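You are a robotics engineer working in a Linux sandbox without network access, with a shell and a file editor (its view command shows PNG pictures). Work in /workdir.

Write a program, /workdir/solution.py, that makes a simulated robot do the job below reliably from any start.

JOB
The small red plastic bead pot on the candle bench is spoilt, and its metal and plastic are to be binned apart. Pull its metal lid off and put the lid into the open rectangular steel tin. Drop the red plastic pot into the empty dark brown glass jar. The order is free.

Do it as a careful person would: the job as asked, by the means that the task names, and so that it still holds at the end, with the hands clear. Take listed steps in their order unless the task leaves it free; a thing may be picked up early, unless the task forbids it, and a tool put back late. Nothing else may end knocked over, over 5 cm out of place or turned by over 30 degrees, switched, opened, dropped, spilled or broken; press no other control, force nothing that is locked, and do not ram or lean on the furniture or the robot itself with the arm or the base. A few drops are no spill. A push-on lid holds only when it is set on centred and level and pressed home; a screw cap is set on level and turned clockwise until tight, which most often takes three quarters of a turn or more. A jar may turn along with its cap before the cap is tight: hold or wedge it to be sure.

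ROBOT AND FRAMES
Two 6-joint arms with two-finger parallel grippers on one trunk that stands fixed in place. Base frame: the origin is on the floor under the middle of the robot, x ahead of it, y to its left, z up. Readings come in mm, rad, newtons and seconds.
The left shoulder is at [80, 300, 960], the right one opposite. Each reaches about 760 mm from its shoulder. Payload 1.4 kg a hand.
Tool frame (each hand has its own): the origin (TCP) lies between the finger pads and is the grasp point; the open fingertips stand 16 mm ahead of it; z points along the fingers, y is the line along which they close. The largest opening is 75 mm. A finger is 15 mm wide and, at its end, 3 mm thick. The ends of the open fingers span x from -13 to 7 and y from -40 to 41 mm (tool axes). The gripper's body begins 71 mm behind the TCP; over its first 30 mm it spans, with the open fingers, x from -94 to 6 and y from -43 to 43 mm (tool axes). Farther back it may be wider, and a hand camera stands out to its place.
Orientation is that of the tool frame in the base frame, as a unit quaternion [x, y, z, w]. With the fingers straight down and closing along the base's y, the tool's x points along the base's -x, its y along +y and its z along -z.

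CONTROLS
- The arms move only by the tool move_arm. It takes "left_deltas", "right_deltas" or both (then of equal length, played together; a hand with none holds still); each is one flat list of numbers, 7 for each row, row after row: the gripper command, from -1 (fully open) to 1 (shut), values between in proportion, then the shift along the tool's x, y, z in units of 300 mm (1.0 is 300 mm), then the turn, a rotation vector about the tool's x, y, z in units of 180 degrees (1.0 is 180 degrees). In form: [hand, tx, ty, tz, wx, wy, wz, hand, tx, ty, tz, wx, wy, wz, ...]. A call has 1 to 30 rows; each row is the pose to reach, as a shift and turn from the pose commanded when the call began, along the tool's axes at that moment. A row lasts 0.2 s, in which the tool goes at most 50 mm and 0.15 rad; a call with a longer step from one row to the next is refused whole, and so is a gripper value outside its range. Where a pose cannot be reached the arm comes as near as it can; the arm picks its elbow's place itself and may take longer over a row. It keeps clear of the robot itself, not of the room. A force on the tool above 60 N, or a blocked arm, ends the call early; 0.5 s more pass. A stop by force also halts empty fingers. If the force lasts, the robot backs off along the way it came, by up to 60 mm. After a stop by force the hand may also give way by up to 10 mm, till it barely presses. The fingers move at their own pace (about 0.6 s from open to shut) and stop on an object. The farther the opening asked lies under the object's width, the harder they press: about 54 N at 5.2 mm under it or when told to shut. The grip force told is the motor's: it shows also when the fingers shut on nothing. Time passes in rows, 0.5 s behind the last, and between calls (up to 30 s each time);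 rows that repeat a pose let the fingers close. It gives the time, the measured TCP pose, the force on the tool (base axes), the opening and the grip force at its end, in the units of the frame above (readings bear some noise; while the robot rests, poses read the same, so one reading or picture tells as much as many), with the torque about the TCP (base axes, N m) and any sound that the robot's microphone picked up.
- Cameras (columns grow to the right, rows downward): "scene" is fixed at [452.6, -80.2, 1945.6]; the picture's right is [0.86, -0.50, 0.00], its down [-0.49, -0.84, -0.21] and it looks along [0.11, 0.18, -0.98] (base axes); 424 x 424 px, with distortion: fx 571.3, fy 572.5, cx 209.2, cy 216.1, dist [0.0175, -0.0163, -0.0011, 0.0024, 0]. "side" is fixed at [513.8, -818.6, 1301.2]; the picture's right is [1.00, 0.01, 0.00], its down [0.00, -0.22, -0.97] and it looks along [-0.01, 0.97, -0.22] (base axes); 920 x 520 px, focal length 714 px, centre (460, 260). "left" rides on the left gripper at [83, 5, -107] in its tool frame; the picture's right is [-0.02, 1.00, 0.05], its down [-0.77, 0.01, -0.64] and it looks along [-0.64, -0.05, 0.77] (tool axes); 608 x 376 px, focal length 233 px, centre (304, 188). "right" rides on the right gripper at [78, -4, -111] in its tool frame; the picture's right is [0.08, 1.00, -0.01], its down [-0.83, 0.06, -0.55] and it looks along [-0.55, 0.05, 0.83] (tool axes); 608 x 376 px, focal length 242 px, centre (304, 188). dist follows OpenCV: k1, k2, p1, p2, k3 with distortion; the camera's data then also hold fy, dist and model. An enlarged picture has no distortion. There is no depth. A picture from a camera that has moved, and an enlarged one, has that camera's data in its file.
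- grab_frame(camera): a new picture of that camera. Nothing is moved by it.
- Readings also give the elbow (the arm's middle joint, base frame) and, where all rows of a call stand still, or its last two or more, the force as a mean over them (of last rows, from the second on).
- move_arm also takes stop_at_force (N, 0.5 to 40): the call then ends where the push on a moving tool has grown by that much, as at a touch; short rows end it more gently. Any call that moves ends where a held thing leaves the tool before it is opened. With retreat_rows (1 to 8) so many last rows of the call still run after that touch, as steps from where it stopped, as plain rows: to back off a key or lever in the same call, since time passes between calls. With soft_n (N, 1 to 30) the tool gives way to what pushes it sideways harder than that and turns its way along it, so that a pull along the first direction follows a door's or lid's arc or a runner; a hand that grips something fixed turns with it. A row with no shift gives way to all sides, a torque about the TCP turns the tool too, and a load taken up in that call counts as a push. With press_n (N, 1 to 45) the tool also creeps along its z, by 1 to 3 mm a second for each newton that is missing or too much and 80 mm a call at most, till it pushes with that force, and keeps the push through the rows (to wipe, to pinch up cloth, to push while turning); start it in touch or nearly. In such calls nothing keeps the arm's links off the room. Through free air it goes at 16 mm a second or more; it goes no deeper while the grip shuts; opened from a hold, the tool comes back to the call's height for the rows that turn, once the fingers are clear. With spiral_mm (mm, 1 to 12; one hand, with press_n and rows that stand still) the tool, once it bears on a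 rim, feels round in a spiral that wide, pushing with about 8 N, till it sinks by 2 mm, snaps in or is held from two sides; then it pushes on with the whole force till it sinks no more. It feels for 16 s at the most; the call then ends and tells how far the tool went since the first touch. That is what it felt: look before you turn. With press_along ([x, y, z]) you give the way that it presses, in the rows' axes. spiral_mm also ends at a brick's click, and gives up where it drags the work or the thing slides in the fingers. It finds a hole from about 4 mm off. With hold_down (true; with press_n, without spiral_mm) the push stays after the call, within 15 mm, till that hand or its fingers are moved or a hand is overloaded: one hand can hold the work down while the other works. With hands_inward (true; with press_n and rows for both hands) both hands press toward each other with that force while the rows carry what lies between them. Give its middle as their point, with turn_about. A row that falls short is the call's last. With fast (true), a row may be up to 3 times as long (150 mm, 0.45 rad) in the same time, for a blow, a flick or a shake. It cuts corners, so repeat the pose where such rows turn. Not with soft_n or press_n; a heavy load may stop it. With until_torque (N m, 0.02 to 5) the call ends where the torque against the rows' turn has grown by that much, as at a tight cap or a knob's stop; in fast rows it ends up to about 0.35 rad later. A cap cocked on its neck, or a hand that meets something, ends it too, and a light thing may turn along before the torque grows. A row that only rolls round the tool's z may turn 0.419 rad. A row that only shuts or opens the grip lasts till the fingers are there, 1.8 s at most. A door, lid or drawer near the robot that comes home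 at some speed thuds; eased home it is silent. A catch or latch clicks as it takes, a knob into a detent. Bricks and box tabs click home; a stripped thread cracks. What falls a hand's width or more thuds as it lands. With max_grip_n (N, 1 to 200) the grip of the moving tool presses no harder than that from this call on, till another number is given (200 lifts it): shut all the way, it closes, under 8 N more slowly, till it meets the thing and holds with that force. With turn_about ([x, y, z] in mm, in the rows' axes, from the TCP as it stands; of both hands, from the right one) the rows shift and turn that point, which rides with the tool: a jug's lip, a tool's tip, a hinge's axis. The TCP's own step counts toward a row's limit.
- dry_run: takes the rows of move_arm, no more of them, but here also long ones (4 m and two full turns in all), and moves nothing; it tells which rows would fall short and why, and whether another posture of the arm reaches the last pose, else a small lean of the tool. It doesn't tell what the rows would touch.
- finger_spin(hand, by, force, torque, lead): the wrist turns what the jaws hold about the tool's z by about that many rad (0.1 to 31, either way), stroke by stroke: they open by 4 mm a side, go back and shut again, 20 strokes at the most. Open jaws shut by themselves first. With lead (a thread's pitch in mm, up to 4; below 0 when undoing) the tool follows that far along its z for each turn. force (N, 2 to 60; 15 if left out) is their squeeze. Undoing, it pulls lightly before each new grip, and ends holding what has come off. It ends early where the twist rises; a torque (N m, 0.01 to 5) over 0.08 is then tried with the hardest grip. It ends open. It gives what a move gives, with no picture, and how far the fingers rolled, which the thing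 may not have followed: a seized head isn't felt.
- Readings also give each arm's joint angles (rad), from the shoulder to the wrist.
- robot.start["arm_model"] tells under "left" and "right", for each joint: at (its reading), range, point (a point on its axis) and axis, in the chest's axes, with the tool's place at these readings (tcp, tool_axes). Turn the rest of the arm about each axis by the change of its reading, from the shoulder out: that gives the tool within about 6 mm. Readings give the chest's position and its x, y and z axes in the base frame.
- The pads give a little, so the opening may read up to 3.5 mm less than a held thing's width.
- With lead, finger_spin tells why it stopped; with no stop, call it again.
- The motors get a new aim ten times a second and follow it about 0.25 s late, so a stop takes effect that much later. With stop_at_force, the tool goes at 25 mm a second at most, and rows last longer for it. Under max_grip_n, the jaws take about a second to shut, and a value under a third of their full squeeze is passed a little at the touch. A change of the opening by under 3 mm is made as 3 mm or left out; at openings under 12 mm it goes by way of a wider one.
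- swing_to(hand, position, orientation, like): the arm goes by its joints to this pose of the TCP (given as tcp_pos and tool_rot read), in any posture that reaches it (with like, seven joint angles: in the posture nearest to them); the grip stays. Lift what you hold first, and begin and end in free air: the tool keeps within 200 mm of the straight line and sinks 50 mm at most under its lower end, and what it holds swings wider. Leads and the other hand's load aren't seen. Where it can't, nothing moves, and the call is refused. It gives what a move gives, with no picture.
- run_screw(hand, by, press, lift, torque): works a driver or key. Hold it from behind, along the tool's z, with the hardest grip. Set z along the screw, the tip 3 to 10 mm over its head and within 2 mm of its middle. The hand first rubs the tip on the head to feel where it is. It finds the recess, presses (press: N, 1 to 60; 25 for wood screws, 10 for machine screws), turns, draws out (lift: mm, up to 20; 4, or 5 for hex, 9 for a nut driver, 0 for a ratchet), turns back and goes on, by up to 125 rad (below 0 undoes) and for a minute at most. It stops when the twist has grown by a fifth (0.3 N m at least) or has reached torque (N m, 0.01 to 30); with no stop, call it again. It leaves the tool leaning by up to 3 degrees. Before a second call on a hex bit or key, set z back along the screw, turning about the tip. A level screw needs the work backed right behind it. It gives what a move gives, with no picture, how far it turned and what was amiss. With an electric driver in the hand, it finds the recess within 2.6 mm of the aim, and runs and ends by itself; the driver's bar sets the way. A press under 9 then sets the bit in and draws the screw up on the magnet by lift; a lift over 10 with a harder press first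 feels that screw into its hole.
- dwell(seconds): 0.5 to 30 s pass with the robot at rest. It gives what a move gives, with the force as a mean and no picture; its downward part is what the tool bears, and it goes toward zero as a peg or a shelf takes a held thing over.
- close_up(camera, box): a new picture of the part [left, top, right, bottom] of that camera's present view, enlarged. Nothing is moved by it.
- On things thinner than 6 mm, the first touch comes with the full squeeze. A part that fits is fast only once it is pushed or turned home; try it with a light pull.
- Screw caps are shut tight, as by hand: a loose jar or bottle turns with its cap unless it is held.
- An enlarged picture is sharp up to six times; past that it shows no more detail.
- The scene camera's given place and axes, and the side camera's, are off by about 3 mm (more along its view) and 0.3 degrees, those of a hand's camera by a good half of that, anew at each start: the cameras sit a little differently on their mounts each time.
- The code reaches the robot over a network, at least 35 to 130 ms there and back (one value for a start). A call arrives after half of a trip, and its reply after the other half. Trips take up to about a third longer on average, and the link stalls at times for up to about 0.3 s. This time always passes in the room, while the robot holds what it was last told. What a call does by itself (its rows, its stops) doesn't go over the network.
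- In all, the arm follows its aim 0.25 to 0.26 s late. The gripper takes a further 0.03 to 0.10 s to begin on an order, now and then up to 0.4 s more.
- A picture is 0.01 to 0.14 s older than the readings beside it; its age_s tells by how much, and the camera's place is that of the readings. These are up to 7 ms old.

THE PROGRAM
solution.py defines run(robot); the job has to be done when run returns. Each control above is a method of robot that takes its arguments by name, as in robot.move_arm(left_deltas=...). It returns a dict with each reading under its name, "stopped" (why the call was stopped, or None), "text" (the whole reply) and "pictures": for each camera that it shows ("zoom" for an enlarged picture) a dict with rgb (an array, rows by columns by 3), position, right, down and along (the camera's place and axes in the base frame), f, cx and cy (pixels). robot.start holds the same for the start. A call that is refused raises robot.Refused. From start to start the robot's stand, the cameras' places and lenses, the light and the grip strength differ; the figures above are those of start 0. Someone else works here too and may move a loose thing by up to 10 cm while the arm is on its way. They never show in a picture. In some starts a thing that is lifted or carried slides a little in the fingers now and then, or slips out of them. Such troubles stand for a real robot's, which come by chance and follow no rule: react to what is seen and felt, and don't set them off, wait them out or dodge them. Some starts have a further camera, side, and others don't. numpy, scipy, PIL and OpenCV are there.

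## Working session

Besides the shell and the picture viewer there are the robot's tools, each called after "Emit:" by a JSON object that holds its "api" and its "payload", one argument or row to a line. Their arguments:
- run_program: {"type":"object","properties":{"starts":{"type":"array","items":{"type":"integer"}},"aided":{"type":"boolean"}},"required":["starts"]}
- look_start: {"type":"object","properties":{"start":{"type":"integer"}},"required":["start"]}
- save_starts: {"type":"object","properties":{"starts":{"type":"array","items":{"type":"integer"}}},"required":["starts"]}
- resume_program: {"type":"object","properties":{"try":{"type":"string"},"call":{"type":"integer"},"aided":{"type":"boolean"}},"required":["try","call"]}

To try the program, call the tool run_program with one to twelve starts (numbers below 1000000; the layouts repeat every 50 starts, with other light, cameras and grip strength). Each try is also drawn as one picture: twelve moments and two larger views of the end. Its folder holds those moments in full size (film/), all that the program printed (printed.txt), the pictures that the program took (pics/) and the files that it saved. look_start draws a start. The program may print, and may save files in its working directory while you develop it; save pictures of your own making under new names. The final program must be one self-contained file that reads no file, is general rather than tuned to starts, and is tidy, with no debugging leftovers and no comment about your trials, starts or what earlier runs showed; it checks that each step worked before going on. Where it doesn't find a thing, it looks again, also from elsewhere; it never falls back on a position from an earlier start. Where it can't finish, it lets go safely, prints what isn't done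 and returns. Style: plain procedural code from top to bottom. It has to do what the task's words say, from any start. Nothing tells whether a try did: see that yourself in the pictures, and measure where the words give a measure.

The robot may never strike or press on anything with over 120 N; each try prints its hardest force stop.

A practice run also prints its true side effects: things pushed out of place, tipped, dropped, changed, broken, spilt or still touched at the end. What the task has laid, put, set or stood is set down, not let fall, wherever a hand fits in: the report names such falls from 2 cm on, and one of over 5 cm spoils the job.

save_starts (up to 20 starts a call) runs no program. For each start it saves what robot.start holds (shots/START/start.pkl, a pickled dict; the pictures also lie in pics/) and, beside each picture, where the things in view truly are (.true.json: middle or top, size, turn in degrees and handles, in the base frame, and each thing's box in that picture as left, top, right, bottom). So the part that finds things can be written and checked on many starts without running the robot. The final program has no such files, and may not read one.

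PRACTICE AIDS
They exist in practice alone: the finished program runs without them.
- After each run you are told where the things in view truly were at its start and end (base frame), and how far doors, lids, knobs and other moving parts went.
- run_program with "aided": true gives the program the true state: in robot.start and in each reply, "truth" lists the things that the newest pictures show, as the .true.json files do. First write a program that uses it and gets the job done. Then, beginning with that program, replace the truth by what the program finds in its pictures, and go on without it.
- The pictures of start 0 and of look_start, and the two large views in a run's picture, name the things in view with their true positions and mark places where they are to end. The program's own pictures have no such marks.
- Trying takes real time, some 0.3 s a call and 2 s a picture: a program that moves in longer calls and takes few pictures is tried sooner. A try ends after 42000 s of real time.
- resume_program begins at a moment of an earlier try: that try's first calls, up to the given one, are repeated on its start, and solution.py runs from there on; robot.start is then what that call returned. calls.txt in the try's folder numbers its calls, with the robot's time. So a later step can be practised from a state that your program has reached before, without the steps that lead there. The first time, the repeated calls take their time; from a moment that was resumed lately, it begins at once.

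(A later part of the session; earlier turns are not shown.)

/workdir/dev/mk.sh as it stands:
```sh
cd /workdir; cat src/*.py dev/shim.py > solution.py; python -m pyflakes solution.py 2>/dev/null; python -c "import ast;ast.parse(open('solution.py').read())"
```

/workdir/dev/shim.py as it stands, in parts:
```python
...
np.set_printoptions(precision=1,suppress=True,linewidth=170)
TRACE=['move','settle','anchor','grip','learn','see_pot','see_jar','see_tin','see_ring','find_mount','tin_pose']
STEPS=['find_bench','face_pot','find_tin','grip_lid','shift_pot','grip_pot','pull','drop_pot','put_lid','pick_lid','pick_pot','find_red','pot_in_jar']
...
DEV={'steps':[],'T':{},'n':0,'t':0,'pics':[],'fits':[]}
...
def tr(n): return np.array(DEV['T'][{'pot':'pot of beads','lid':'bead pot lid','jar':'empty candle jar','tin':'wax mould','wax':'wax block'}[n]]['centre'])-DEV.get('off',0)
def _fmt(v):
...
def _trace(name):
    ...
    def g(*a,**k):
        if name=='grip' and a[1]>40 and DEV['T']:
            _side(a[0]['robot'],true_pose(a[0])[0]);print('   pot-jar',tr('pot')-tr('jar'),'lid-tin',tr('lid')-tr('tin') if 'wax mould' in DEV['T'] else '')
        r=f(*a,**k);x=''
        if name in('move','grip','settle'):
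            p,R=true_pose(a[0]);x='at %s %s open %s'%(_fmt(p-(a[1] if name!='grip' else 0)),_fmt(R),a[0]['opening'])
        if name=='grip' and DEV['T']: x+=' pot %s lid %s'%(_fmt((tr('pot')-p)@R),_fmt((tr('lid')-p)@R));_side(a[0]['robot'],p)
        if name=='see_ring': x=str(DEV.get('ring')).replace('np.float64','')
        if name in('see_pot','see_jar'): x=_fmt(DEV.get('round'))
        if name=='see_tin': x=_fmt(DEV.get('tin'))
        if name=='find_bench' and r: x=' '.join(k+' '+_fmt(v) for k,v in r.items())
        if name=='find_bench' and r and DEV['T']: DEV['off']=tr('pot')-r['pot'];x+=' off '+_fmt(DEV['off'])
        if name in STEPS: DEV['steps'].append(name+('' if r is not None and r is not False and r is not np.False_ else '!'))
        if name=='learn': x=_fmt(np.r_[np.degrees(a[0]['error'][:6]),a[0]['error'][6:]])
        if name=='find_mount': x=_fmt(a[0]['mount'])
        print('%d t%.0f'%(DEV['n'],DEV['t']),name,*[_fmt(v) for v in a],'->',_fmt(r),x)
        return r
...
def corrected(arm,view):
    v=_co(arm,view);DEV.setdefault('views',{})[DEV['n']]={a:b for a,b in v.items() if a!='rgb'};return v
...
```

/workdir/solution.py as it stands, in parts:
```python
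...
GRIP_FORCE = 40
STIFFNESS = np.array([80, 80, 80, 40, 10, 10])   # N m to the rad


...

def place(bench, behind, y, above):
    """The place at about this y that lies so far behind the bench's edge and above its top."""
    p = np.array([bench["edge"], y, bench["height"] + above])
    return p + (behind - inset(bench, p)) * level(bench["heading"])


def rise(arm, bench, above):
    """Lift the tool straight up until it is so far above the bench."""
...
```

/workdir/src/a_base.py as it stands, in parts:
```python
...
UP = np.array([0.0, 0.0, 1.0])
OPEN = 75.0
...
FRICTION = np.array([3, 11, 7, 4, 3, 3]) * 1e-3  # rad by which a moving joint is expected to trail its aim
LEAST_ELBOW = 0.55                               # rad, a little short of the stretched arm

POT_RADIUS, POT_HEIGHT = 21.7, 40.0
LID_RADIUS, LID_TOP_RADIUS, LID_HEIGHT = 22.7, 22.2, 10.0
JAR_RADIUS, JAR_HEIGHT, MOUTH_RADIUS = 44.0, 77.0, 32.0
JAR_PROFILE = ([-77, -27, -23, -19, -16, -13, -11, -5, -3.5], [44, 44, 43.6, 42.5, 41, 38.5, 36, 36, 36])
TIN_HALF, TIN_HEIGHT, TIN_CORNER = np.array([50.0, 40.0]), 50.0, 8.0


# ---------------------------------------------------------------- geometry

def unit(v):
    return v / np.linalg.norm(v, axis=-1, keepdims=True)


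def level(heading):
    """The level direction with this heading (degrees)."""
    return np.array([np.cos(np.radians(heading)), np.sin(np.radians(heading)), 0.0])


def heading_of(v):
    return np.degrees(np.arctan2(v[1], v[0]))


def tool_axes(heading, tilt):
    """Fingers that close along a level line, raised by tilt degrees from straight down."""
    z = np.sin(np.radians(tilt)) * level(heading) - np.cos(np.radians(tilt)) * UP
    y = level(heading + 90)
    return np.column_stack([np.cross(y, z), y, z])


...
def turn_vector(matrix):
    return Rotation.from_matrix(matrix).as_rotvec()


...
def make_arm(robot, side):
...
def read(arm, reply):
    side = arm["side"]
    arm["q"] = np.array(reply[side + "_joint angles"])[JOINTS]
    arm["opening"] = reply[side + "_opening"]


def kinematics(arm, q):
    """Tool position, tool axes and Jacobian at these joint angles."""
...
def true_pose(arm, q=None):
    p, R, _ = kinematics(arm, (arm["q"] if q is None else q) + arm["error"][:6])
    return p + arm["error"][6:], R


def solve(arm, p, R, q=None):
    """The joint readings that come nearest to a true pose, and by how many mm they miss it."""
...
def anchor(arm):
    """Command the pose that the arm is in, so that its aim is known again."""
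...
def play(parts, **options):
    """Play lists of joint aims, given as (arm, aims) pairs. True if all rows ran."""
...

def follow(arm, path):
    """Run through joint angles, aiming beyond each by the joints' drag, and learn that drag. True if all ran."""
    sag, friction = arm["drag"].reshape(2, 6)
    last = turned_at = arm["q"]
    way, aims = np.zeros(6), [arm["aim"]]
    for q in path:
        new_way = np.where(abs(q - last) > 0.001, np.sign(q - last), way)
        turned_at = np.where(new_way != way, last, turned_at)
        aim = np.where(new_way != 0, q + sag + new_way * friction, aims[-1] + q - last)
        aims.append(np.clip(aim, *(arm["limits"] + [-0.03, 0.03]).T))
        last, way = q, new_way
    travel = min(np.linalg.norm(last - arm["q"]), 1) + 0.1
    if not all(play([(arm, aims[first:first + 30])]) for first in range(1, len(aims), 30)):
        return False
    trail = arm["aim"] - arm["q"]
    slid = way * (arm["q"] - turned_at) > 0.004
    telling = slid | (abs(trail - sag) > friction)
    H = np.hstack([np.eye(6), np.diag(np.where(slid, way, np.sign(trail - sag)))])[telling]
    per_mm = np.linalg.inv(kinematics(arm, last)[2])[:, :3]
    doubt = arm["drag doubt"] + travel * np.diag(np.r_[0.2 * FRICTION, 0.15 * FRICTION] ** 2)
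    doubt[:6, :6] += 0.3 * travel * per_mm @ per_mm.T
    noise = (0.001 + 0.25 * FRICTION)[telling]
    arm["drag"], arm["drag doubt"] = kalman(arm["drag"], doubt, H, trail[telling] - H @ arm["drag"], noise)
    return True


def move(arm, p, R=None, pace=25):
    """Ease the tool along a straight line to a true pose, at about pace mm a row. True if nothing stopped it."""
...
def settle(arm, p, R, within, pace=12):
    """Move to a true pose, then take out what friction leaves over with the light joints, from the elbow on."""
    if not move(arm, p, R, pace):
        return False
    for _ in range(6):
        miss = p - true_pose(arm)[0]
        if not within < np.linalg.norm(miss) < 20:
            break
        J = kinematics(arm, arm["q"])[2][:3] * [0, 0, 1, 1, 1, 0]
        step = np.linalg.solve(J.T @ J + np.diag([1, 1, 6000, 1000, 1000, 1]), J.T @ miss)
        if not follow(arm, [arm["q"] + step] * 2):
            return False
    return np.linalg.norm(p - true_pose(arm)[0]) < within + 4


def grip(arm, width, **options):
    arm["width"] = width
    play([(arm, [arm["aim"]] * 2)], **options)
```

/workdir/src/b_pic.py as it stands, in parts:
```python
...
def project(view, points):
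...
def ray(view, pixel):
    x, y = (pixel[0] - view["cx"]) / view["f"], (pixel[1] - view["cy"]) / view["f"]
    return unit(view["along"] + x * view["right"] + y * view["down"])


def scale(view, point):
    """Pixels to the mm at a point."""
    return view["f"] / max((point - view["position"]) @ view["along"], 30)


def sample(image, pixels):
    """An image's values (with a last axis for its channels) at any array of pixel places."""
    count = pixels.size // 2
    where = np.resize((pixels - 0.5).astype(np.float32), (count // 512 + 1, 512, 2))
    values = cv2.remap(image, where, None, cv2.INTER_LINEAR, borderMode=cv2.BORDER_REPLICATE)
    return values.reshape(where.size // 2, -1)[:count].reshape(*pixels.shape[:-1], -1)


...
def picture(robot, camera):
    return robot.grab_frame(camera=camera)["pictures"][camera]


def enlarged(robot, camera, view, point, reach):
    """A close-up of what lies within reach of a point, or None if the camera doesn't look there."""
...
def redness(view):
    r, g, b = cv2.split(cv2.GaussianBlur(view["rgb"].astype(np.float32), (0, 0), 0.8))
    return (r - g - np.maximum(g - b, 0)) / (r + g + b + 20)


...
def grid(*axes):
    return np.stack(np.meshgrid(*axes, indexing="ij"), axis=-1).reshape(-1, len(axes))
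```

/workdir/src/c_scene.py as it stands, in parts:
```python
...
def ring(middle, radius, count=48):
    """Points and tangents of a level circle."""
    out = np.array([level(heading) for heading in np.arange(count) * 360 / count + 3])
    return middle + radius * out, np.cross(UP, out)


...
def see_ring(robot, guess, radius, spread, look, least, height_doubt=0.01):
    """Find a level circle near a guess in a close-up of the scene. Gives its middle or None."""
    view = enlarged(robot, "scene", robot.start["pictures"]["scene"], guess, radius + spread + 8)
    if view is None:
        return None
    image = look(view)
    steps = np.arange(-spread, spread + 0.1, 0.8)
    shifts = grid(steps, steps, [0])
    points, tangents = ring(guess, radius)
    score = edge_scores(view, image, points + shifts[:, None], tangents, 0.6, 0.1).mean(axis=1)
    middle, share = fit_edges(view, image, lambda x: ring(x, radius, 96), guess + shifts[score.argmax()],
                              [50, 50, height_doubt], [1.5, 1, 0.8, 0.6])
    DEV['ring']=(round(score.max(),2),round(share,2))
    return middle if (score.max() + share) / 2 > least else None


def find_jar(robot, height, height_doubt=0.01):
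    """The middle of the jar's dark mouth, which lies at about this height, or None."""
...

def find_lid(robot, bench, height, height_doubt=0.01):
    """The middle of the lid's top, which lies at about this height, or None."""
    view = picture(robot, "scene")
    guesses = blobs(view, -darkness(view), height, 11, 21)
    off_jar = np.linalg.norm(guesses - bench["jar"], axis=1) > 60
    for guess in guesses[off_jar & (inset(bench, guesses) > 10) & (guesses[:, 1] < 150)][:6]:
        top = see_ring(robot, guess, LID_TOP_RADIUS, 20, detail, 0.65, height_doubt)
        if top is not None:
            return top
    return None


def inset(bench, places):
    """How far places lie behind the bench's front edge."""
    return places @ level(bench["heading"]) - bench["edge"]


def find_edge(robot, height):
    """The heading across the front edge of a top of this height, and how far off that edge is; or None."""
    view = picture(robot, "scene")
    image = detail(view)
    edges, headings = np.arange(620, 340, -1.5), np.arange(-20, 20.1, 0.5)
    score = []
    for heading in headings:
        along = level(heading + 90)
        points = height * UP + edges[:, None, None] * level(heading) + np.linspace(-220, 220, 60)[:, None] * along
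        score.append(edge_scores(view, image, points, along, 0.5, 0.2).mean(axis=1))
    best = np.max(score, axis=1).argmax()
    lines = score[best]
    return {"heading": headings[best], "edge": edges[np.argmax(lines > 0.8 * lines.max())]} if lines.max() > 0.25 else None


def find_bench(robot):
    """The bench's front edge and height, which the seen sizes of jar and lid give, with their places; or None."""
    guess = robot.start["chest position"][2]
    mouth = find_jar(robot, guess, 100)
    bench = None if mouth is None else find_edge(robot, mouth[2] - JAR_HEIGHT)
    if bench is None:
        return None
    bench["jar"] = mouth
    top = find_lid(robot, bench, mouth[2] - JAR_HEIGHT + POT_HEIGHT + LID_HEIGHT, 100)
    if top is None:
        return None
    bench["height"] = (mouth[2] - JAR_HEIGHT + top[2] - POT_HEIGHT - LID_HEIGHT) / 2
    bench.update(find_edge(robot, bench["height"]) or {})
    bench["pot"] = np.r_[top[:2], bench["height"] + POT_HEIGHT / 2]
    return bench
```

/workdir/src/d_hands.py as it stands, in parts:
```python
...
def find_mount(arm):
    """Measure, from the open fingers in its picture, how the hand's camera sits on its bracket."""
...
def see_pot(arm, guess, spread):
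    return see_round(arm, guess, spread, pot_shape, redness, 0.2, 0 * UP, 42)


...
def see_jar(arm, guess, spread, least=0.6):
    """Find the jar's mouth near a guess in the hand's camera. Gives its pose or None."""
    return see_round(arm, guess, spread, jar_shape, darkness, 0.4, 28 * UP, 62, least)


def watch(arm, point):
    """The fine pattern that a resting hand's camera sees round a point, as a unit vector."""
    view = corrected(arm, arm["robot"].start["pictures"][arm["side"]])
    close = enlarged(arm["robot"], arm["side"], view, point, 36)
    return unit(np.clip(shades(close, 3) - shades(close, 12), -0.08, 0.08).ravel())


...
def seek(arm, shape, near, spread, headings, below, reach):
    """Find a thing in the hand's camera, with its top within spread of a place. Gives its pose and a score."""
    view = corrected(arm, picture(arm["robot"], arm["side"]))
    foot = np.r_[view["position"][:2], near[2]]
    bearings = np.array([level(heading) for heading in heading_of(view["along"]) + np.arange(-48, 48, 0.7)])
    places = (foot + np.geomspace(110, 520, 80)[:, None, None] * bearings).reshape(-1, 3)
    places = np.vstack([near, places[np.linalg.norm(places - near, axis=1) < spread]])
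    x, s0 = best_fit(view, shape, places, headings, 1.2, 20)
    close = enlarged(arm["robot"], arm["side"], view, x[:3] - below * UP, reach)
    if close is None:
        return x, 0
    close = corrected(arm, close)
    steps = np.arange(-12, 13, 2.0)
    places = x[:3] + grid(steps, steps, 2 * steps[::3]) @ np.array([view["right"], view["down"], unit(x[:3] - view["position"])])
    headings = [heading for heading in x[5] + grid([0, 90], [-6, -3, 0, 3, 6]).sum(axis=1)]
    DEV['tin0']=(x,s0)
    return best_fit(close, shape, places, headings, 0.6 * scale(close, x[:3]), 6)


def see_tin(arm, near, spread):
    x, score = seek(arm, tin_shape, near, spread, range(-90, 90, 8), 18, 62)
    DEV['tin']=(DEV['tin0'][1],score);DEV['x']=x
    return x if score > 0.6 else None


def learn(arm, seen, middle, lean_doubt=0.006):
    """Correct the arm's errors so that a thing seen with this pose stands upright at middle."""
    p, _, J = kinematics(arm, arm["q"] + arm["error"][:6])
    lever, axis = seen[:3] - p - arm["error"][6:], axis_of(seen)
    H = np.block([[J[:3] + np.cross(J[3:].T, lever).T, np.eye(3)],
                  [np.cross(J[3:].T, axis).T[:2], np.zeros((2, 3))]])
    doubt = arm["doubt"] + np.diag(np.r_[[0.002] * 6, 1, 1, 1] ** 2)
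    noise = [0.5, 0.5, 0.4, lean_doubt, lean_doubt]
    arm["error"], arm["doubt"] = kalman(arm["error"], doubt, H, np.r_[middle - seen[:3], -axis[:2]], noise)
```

View /workdir/v.png

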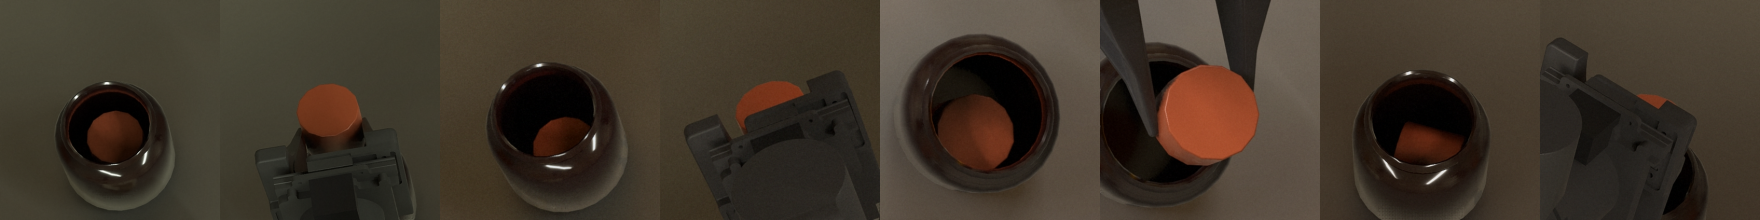

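```bash
cd /workdir && cp -r src dev/src_v1 && python - <<'E'
s=open('src/a_base.py').read()
s=s.replace('''        aims.append(np.clip(aim, *(arm["limits"] + [-0.03, 0.03]).T))
''','''        aims += steps_to(arm, aims[-1], np.clip(aim, *(arm["limits"] + [-0.03, 0.03]).T))
''')
s=s.replace('''def follow(arm, path):''','''def steps_to(arm, start, end):
    """Joint aims that lead from one to another in steps that a row allows."""
    (p0, R0, _), (p, R, _) = kinematics(arm, start), kinematics(arm, end)
    count = int(max(np.linalg.norm(p - p0) / 45, np.linalg.norm(turn_vector(R0.T @ R)) / 0.135)) + 1
    return [*np.linspace(start, end, count + 1)[1:]]


def follow(arm, path):''')
s=s.replace("for _ in range(6):\n        miss = p -","for _ in range(8):\n        miss = p -")
open('src/a_base.py','w').write(s)

s=open('src/b_pic.py').read()
s=s.replace("/ (r + g + b + 20)","/ np.maximum(r + g + b + 20, 170)")
open('src/b_pic.py','w').write(s)

s=open('src/c_scene.py').read()
s=s.replace("return middle if (score.max() + share) / 2 > least else None","return middle if score.max() > 0.33 and (score.max() + share) / 2 > least else None")
s=s.replace('''def find_lid(robot''','''def pot_in_jar(robot, bench):
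    """Whether red shows in the jar's mouth."""
    mouth = find_jar(robot, bench["height"] + JAR_HEIGHT)
    mouth = bench["jar"] if mouth is None else mouth
    view = enlarged(robot, "scene", robot.start["pictures"]["scene"], mouth, 50)
    inside = np.vstack([ring(mouth, radius, 2 * radius)[0] for radius in range(3, 28, 3)])
    DEV['red']=np.percentile(sample(redness(view), project(view, inside)), 88)
    return view is not None and np.percentile(sample(redness(view), project(view, inside)), 88) > 0.085


def find_lid(robot''')
a=s.index('def find_bench')
s=s[:a]+'''def find_bench(robot):
    """The bench's front edge and height, which the seen sizes of jar and lid give, with their places; or None."""
    mouth = find_jar(robot, robot.start["chest position"][2], 100)
    bench = None if mouth is None else find_edge(robot, mouth[2] - JAR_HEIGHT)
    if bench is None:
        return None
    bench["jar"] = mouth
    top = find_lid(robot, bench, mouth[2] - JAR_HEIGHT + POT_HEIGHT + LID_HEIGHT, 100)
    if top is None:
        return None
    bench["height"] = (mouth[2] - JAR_HEIGHT + top[2] - POT_HEIGHT - LID_HEIGHT) / 2
    bench.update(find_edge(robot, bench["height"]) or {})
    bench["station"] = place(bench, 52, top[1], 0)
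    return bench


'''
s=s.replace('''def find_edge''','''def place(bench, behind, y, above):
    """The place at about this y that lies so far behind the bench's edge and above its top."""
    p = np.array([bench["edge"], y, bench["height"] + above])
    return p + (behind - inset(bench, p)) * level(bench["heading"])


def find_edge''')
open('src/c_scene.py','w').write(s)

s=open('src/d_hands.py').read()
s=s.replace('''    headings = [heading for heading in x[5] + grid([0, 90], [-6, -3, 0, 3, 6]).sum(axis=1)]
''','''    if len(headings) > 1:
        headings = x[5] + grid([0, 90], [-6, -3, 0, 3, 6]).sum(axis=1)
''')
a=s.index('def see_tin');b=s.index('def learn')
s=s[:a]+'''def see_tin(arm, near, spread):
    x, score = seek(arm, tin_shape, near, spread, range(-90, 90, 8), 18, 62)
    DEV['tin']=(DEV['tin0'][1],score);DEV['x']=x
    return x if score > 0.72 else None


def lid_shape(view, x):
    """The outline of the lid lying flat, whose pose begins with the middle of its top."""
    points, tangents = ring(x[:3], LID_TOP_RADIUS, 40)
    front = np.array([level(heading_of(view["position"] - x[:3]) + turn) for turn in np.linspace(-75, 75, 20)])
    return np.vstack([points, x[:3] + LID_RADIUS * front - LID_HEIGHT * UP]), np.vstack([tangents, np.cross(UP, front)])


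def see_lid(arm, near, spread):
    x, score = seek(arm, lid_shape, near, spread, [0], 5, 36)
    DEV['tin']=(DEV['tin0'][1],score);DEV['x']=x
    return x if score > 0.72 else None


def see_bare_pot(view, bench):
    """The middle of the pot, however it lies on the bench, from its red patch in any picture; or None."""
    red = cv2.morphologyEx((redness(view) > 0.1).astype(np.uint8), cv2.MORPH_OPEN, np.ones((3, 3)))
    _, _, boxes, centres = cv2.connectedComponentsWithStats(red)
    for area, centre in zip(boxes[1:, cv2.CC_STAT_AREA], centres[1:]):
        sight = ray(view, centre + 0.5)
        middle = view["position"] + sight * (bench["height"] + POT_RADIUS - view["position"][2]) / min(sight[2], -0.01)
        size = area * (sight @ view["along"]) / scale(view, middle) ** 2
        off_jar = np.linalg.norm((middle - bench["jar"])[:2]) > 55 and middle[1] < bench["jar"][1] + 200
        if 1000 < size < 3400 and 0 < inset(bench, middle) < 340 and off_jar:
            return middle
    return None


'''+s[b:]
open('src/d_hands.py','w').write(s)
E
cat > src/e_job.py <<'E'
# ---------------------------------------------------------------- handling

def hang(tilt):
    """How far the hand's camera hangs under the TCP."""
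    return 110 * np.sin(np.radians(tilt)) - 100 * np.cos(np.radians(tilt))


def tilt_of(R):
    return np.degrees(np.arccos(np.clip(-R[2, 2], -1, 1)))


def outward(arm, p):
    """The heading from the arm's shoulder to a place."""
    return heading_of(p - arm["point"][0])


def reaches(arm, p, R):
    return solve(arm, p, R)[1] < 1


def least_tilt(arm, p, heading, tilt):
    """The least tilt, from the given one up, at which the arm reaches a place."""
    while tilt < 90 and not reaches(arm, p, tool_axes(heading, tilt)):
        tilt += 2
    return tilt


def go(arm, p, heading, tilt, pace=25):
    return move(arm, p, tool_axes(heading, least_tilt(arm, p, heading, tilt)), pace)


def rise(arm, bench, above):
    """Lift the tool straight up until it is so far above the bench."""
    p, R = true_pose(arm)
    if p[2] < bench["height"] + above - 10:
        go(arm, np.r_[p[:2], bench["height"] + above], heading_of(R[:, 1]) - 90, tilt_of(R), 12)


def park(arm, bench):
    rise(arm, bench, 115)
    go(arm, place(bench, -50, 1.1 * arm["point"][0, 1], 120), 0, 35)


def holds(arm):
    return arm["width"] == 0 and arm["opening"] > 6


def take(arm, middle):
    """Shut the fingers on a thing and note how it sits in them. True if they hold something of its width."""
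    p, R = true_pose(arm)
    arm["load"], arm["load tilt"] = (middle - p) @ R * [1, 0, 1], tilt_of(R)
    grip(arm, 0, max_grip_n=GRIP_FORCE)
    return 35 < arm["opening"] < 52


def pick_pose(arm, bench, middle, twist=0):
    """The tool's place, heading and tilt for taking a thing off the bench, or None if it is out of reach."""
    at_edge = inset(bench, middle) < EDGE_ZONE
    heading = outward(arm, middle) + twist
    if at_edge:
        heading = np.clip(heading, bench["heading"] - 30, bench["heading"] + 30)
    p = middle - 5 * level(heading) + 9 * UP
    tilt = least_tilt(arm, p, heading, LID_TILT)
    return (p, heading, tilt) if tilt < 90 and (at_edge or hang(tilt) < p[2] - bench["height"]) else None


def pick_up(arm, bench, middle, twist, look):
    """Take a loose part off the bench, after a closer look at it. True if the hand then holds it."""
    heading = outward(arm, middle)
    arm["width"] = OPEN
    middle = look(arm, middle) if go(arm, middle - 100 * level(heading) + 100 * UP, heading, 40) else None
    pose = None if middle is None else pick_pose(arm, bench, middle, twist)
    if pose is None:
        return False
    p, heading, tilt = pose
    down = all(go(arm, p + above * UP, heading, tilt, pace) for above, pace in ((85, 25), (35, 12), (12, 6)))
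    if not (down and settle(arm, p, tool_axes(heading, tilt), 4, 5) and take(arm, middle)):
        grip(arm, OPEN)
    rise(arm, bench, 100)
    return holds(arm)


def set_down(arm, bench, goal):
    """Set what the hand holds on the bench near its edge, with its middle at goal, and let go."""
    heading = np.clip(outward(arm, goal), bench["heading"] - 27, bench["heading"] + 27)
    p = goal - tool_axes(heading, arm["load tilt"]) @ arm["load"]
    for above, pace in ((max(true_pose(arm)[0][2] - p[2], 20), 20), (12, 10), (-3, 4)):
        go(arm, p + above * UP, heading, arm["load tilt"], pace)
    grip(arm, OPEN)
    park(arm, bench)


def search(right, bench, look):
    """Look over the bench with the right hand's camera from one place after another, until look() finds something."""
    rise(right, bench, 110)
    for y, heading in ((-260, 0), (-120, 15), (-370, -8), (-380, 35)):
        go(right, place(bench, 30, y, 215), bench["heading"] + heading, 45)
        found = look()
        if found is not None:
            return found
    return None


# ---------------------------------------------------------------- getting the lid off

def sight(arm, middle, spread):
    """Look at the lidded pot and learn the arm's errors from it. False if it isn't within spread of its place."""
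    seen = see_pot(arm, middle, spread)
    if seen is None or np.linalg.norm(seen[:3] - middle) > spread:
        return False
    learn(arm, seen, middle)
    return True


def face_pot(right, bench):
    """Find the lidded pot with the scene camera and the right hand's at once. Gives its middle or None."""
    robot = right["robot"]
    for heading in (35, 20, 50, 35):
        top = find_lid(robot, bench, bench["height"] + POT_HEIGHT + LID_HEIGHT)
        if top is not None:
            middle = top - (POT_HEIGHT / 2 + LID_HEIGHT) * UP
            go(right, middle - 140 * level(heading) + 85 * UP, heading, 40)
            if see_ring(robot, top, LID_TOP_RADIUS, 4, detail, 0.55) is not None and sight(right, middle, 55):
                return middle
        park(right, bench)
    return None


def grip_lid(right, middle, heading):
    """Close the right hand on the lid of the standing pot, looking again as it comes nearer."""
    R = tool_axes(heading, least_tilt(right, middle + 70 * UP, heading, LID_TILT))
    lid = middle + (POT_HEIGHT + LID_HEIGHT) / 2 * UP
    grasp = lid - R @ LID_IN_HAND
    for offset, within in ((45 * UP - 25 * level(heading), 5), (22 * UP, 3), (0 * UP, 2)):
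        if not (settle(right, grasp + offset, R, within, 5 * within) and sight(right, middle, 18)):
            return False
    off = abs((true_pose(right)[0] - grasp) @ R) > [2.5, 5, 2]
    return (not off.any() or settle(right, grasp, R, 2)) and take(right, lid)


def grip_pot(left, middle, heading):
    """Close the left hand low on the pot. The hand lies level, with its camera in front of the bench."""
    R = tool_axes(heading, POT_TILT)
    grasp = middle - R @ POT_IN_HAND
    ahead = level(heading)
    left["width"] = 66
    for back, above, tilt, spread in ((125, 85, 70, 55), (85, 78, 78, 18)):
        if not (go(left, grasp - back * ahead + above * UP, heading, tilt) and sight(left, middle, spread)):
            return False
    if not (move(left, grasp - 65 * ahead + 14 * UP, R, 12) and move(left, grasp - 25 * ahead + 5 * UP, R, 10)):
        return False
    return settle(left, grasp, R, 2.5, 8) and take(left, middle)


def pull(left, right):
    """Pull the hands apart with a growing force until something gives. True if each then holds its part."""
    ramps = []
    for arm, sign in ((left, -1), (right, 1)):
        per_newton = sign * kinematics(arm, arm["q"])[2][2] / 1000 / STIFFNESS
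        ramps.append((arm, [arm["aim"] + force * per_newton for force in range(35)]))
    gap = true_pose(right)[0][2] - true_pose(left)[0][2]
    for force in range(2, 35, 2):
        whole = play([(arm, aims[force - 1:force + 1]) for arm, aims in ramps])
        parted = true_pose(right)[0][2] - true_pose(left)[0][2] > gap + 18
        if parted or not (whole and holds(left) and holds(right)):
            break
    if whole:
        play([(arm, aims[force - 2::-2]) for arm, aims in (ramps[:1] if parted else ramps)])
    return parted and holds(left) and holds(right)


def take_apart(left, right, bench):
    """One try at getting the lid into the right hand and the pot into the left.

    The left hand can take the pot only near the bench's edge, so a pot that stands elsewhere is first brought there.
    """
    middle = face_pot(right, bench)
    if middle is None:
        return False
    heading = bench["heading"] - 27
    handy = inset(bench, middle) < EDGE_ZONE and abs(middle[1] - bench["station"][1]) < 45
    if handy and grip_lid(right, middle, heading + 85):
        rest = true_pose(right)
        if grip_pot(left, middle, heading) and pull(left, right):
            return True
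        grip(left, 66)
        move(left, true_pose(left)[0] - 70 * level(heading) + 10 * UP, pace=12)
        park(left, bench)
        if holds(right):
            move(right, *rest, 8)
    elif not handy and grip_lid(right, middle, outward(right, middle) + 10):
        rise(right, bench, 115)
        set_down(right, bench, bench["station"] + (POT_HEIGHT + LID_HEIGHT / 2) * UP)
        return False
    grip(right, OPEN)
    park(right, bench)
    return False


# ---------------------------------------------------------------- the pot into the jar

def face_jar(left, right, bench):
    """Bring the pot near the jar, with both hands' cameras looking at it. Gives the middle of its mouth or None."""
    robot, height = left["robot"], bench["height"] + JAR_HEIGHT
    mouth = find_jar(robot, height)
    guess = bench["jar"] = bench["jar"] if mouth is None else mouth
    aside = place(bench, 70, bench["station"][1] - 170, 100)
    heading = outward(left, guess)
    rise(right, bench, 100)
    go(right, aside, heading_of(guess - aside) - 38, LID_TILT)
    rise(left, bench, 115)
    if not go(left, guess - 130 * level(heading) + 45 * UP, heading, 62):
        return None
    seen, mouth = see_jar(left, guess, 40), find_jar(robot, height)
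    if seen is None or mouth is None:
        return None if seen is None else seen[:3]
    if np.linalg.norm(mouth - guess) > 20:
        return None
    learn(left, seen, mouth, 0.02)
    return mouth


def drop_pot(left, right, bench, mouth):
    """Centre the held pot over the jar's mouth and let it go, if the right hand's camera shows the jar unmoved."""
    jar = see_jar(right, mouth, 54, 0.3)
    belly = (mouth if jar is None else jar[:3]) - 0.6 * JAR_HEIGHT * UP
    before = watch(right, belly)
    heading = outward(left, mouth)
    upright = left["load tilt"] > POT_TILT - 3 and left["load"][0] < 0
    for tilt in range(68 if upright else 50, 92, 2):
        R = tool_axes(heading, tilt)
        over = np.r_[(mouth - R @ left["load"])[:2], bench["height"] + max(hang(tilt) + 58, 122)]
        if reaches(left, over + 5 * level(heading), R):
            break
    for _ in range(4):
        settle(left, over, R, 2.5, 20)
        p, axes = true_pose(left)
        middle = p + axes @ left["load"]
        top = middle + POT_HEIGHT / 2 * axes @ tool_axes(0, left["load tilt"])[2]
        seen = see_ring(left["robot"], top, POT_RADIUS - 0.7, 14, redness, 0.4) if upright else None
        miss = (middle - mouth + (0 if seen is None else seen - top)) * [1, 1, 0]
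        print('   miss', miss, tr('pot') - tr('jar') if DEV['T'] else '')
        if np.linalg.norm(miss) < 4:
            break
        over = np.r_[(p - miss)[:2], over[2]]
    if np.linalg.norm(miss) < 12 and watch(right, belly) @ before > 0.7:
        grip(left, 62)


def pot_on_sight_line(arm, bench, guess):
    """The point nearest to a guess on the line along which a hand's camera sees the bare pot, or None."""
    view = corrected(arm, picture(arm["robot"], arm["side"]))
    seen = see_bare_pot(view, bench)
    if seen is None:
        return None
    line = unit(seen - view["position"])
    middle = view["position"] + line * ((guess - view["position"]) @ line)
    return middle if np.linalg.norm(middle - guess) < 25 else None


def fetch_pot(left, right, bench, twist):
    """Find the bare pot on the bench and take it with the left hand, or have the right one bring it within its reach."""
    robot = left["robot"]
    park(right, bench)
    middle = see_bare_pot(picture(robot, "scene"), bench)
    if middle is None:
        middle = search(right, bench, lambda: see_bare_pot(corrected(right, picture(robot, "right")), bench))
        park(right, bench)
    able = [] if middle is None else [arm for arm in (left, right) if pick_pose(arm, bench, middle, twist)]
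    if able and pick_up(able[0], bench, middle, twist, lambda arm, guess: pot_on_sight_line(arm, bench, guess)):
        if holds(right):
            set_down(right, bench, bench["station"] + POT_RADIUS * UP)


def bin_pot(left, right, bench):
    """Get the pot into the jar. If it is lost while the right hand holds the lid, it is left for later."""
    for twist in (0, 0, 15, -15, 0, 25):
        if not holds(left):
            if holds(right):
                return False
            fetch_pot(left, right, bench, twist)
        if holds(left):
            mouth = face_jar(left, right, bench)
            if mouth is not None and holds(left):
                drop_pot(left, right, bench, mouth)
            back = place(bench, 60, true_pose(left)[0][1] + 40, 135)
            go(left, back, outward(left, back), 62)
        if not holds(left):
            park(left, bench)
            if pot_in_jar(left["robot"], bench):
                return True
    if holds(left):
        set_down(left, bench, bench["station"] + POT_HEIGHT / 2 * UP)
    return False


# ---------------------------------------------------------------- the lid into the tin

def find_tin(right, bench):
    return search(right, bench, lambda: see_tin(right, place(bench, 190, -250, TIN_HEIGHT), 280))


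def find_loose_lid(right, bench):
    """The middle of the lid if it lies on the bench, or None."""
    lid = search(right, bench, lambda: see_lid(right, place(bench, 150, -220, LID_HEIGHT), 330))
    return None if lid is None else lid[:3] - LID_HEIGHT / 2 * UP


def lid_from_near(right, guess):
    lid = see_lid(right, guess + LID_HEIGHT / 2 * UP, 45)
    return None if lid is None else lid[:3] - LID_HEIGHT / 2 * UP


def tin_pose(right, tin):
    """The lowest place in the tin at which the fingers can still open, with the hand's heading and tilt."""
    quarters = round((outward(right, tin[:3]) - tin[5]) / 90)
    heading, half = tin[5] + 90 * quarters, TIN_HALF[quarters % 2]
    for tilt in range(LID_TILT, 70, 2):
        sin, cos = np.sin(np.radians(tilt)), np.cos(np.radians(tilt))
        depth = min(21 * cos - 9.6 * sin, TIN_HEIGHT - hang(tilt) - 8)
        behind = max((depth * sin + 10) / cos, 18)
        for along in ((behind - 30) / 2, behind + 9 - half):
            p = tin[:3] + along * level(heading) - depth * UP
            if reaches(right, p, tool_axes(heading, tilt)):
                return p, heading, tilt
    return p, heading, tilt


def face_tin(right, bench, back, above):
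    """Look at the tin from so far short of it and above it, and note where it is. False if it isn't there."""
    p, heading, tilt = tin_pose(right, bench["tin"])
    tilt = max(tilt, 50)
    go(right, np.r_[p[:2], bench["tin"][2] + above + hang(tilt) / 2] - back * level(heading), heading, tilt)
    bench["tin"] = see_tin(right, bench["tin"][:3], 45)
    return bench["tin"] is not None


def put_lid(right, bench):
    """Lower the held lid into the tin and let it go. True if it left the fingers there."""
    if not (face_tin(right, bench, 90, 80) and face_tin(right, bench, 30, 55) and holds(right)):
        return False
    tin = bench["tin"]
    p, heading, tilt = tin_pose(right, tin)
    for above in (34, 17, 7, 0):
        if true_pose(right)[0][2] > p[2] + above + 2:
            go(right, p + above * UP, heading, tilt, 5 + above / 4)
    inside = np.linalg.norm(true_pose(right)[0] - p) < 10
    for above in (4, 8, 12, 16) if inside else ():
        grip(right, 51)
        grip(right, 0)
        if not holds(right):
            break
        go(right, p + above * UP, heading, tilt, 5)
    rise(right, bench, 100)
    if not inside or holds(right):
        return False
    return not face_tin(right, bench, 60, 80) or np.linalg.norm(bench["tin"][:3] - tin[:3]) < 25


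def bin_lid(right, bench):
    """Get the lid into the tin, picking it up again if it is lost on the way."""
    for twist in (0, 0, 15, -15, 0, 25):
        if not holds(right):
            right["width"] = OPEN
            middle = find_loose_lid(right, bench)
            if middle is None:
                break
            pick_up(right, bench, middle, twist, lid_from_near)
        if holds(right) and bench["tin"] is None:
            bench["tin"] = find_tin(right, bench)
        if holds(right) and bench["tin"] is not None and put_lid(right, bench):
            return True
    if holds(right):
        set_down(right, bench, place(bench, 45, bench["station"][1] - 90, LID_HEIGHT))
    return False


# ---------------------------------------------------------------- the job

def run(robot):
    left, right = make_arm(robot, "left"), make_arm(robot, "right")
    bench = find_bench(robot)
    for arm in (left, right):
        find_mount(arm)
        move(arm, true_pose(arm)[0] + [-10, 0, 105])
        anchor(arm)
    for outwards in (0, 70, 70):
        if bench is None:
            move(left, true_pose(left)[0] + [-outwards / 2, outwards, 0])
            move(right, true_pose(right)[0] + [-outwards / 2, -outwards, 0])
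            bench = find_bench(robot)
    if bench is None:
        print("Not done: the pot and the jar were not found.")
        return

    face_pot(right, bench)
    bench["tin"] = find_tin(right, bench)
    for _ in range(6):
        if take_apart(left, right, bench):
            break
        if see_bare_pot(picture(robot, "scene"), bench) is not None and find_loose_lid(right, bench) is not None:
            break
    else:
        park(right, bench)
        print("Not done: the lid is not off the pot, and neither is binned.")
        return

    pot_binned = bin_pot(left, right, bench)
    lid_binned = bin_lid(right, bench)
    pot_binned = pot_binned or bin_pot(left, right, bench)
    park(right, bench)
    if not pot_binned:
        print("Not done: the pot was not seen in the jar.")
    if not lid_binned:
        print("Not done: the lid is not known to be in the tin.")
    if pot_binned and lid_binned:
        print("Done: the lid is in the tin and the pot is in the jar.")
E
python - <<'E'
s=open('/workdir/src/a_base.py').read()
s=s.replace('''TIN_HALF, TIN_HEIGHT, TIN_CORNER = np.array([50.0, 40.0]), 50.0, 8.0
''','''TIN_HALF, TIN_HEIGHT, TIN_CORNER = np.array([50.0, 40.0]), 50.0, 8.0

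LID_IN_HAND = np.array([1.5, 0.0, 11.0])         # where the middles of the two parts are gripped, in tool axes
POT_IN_HAND = np.array([-9.5, 0.0, 8.5])
LID_TILT, POT_TILT = 35, 87                      # the hands' tilts at these grips
EDGE_ZONE = 76                                   # how far behind the bench's edge a level hand can take a thing
GRIP_FORCE = 40
''').replace('''LEAST_ELBOW =''','''STIFFNESS = np.array([80, 80, 80, 40, 10, 10])   # N m to the rad
LEAST_ELBOW =''',1)
open('/workdir/src/a_base.py','w').write(s)
s=open('/workdir/dev/shim.py').read()
s=s.replace("'find_mount','tin_pose']","'find_mount','see_lid','see_bare_pot','pick_pose','drop_pot','set_down','fetch_pot']")
import re
s=re.sub(r"STEPS=\[.*\]","STEPS=['find_bench','face_pot','find_tin','grip_lid','grip_pot','pull','face_jar','face_tin','put_lid','pick_up','find_loose_lid','pot_in_jar']",s)
s=s.replace("if name=='see_tin': x=","if name=='pot_in_jar': x=_fmt(DEV.get('red'))\n        if name in('see_tin','see_lid'): x=")
open('/workdir/dev/shim.py','w').write(s)
E
sh dev/mk.sh
```

```text
(no output)
```

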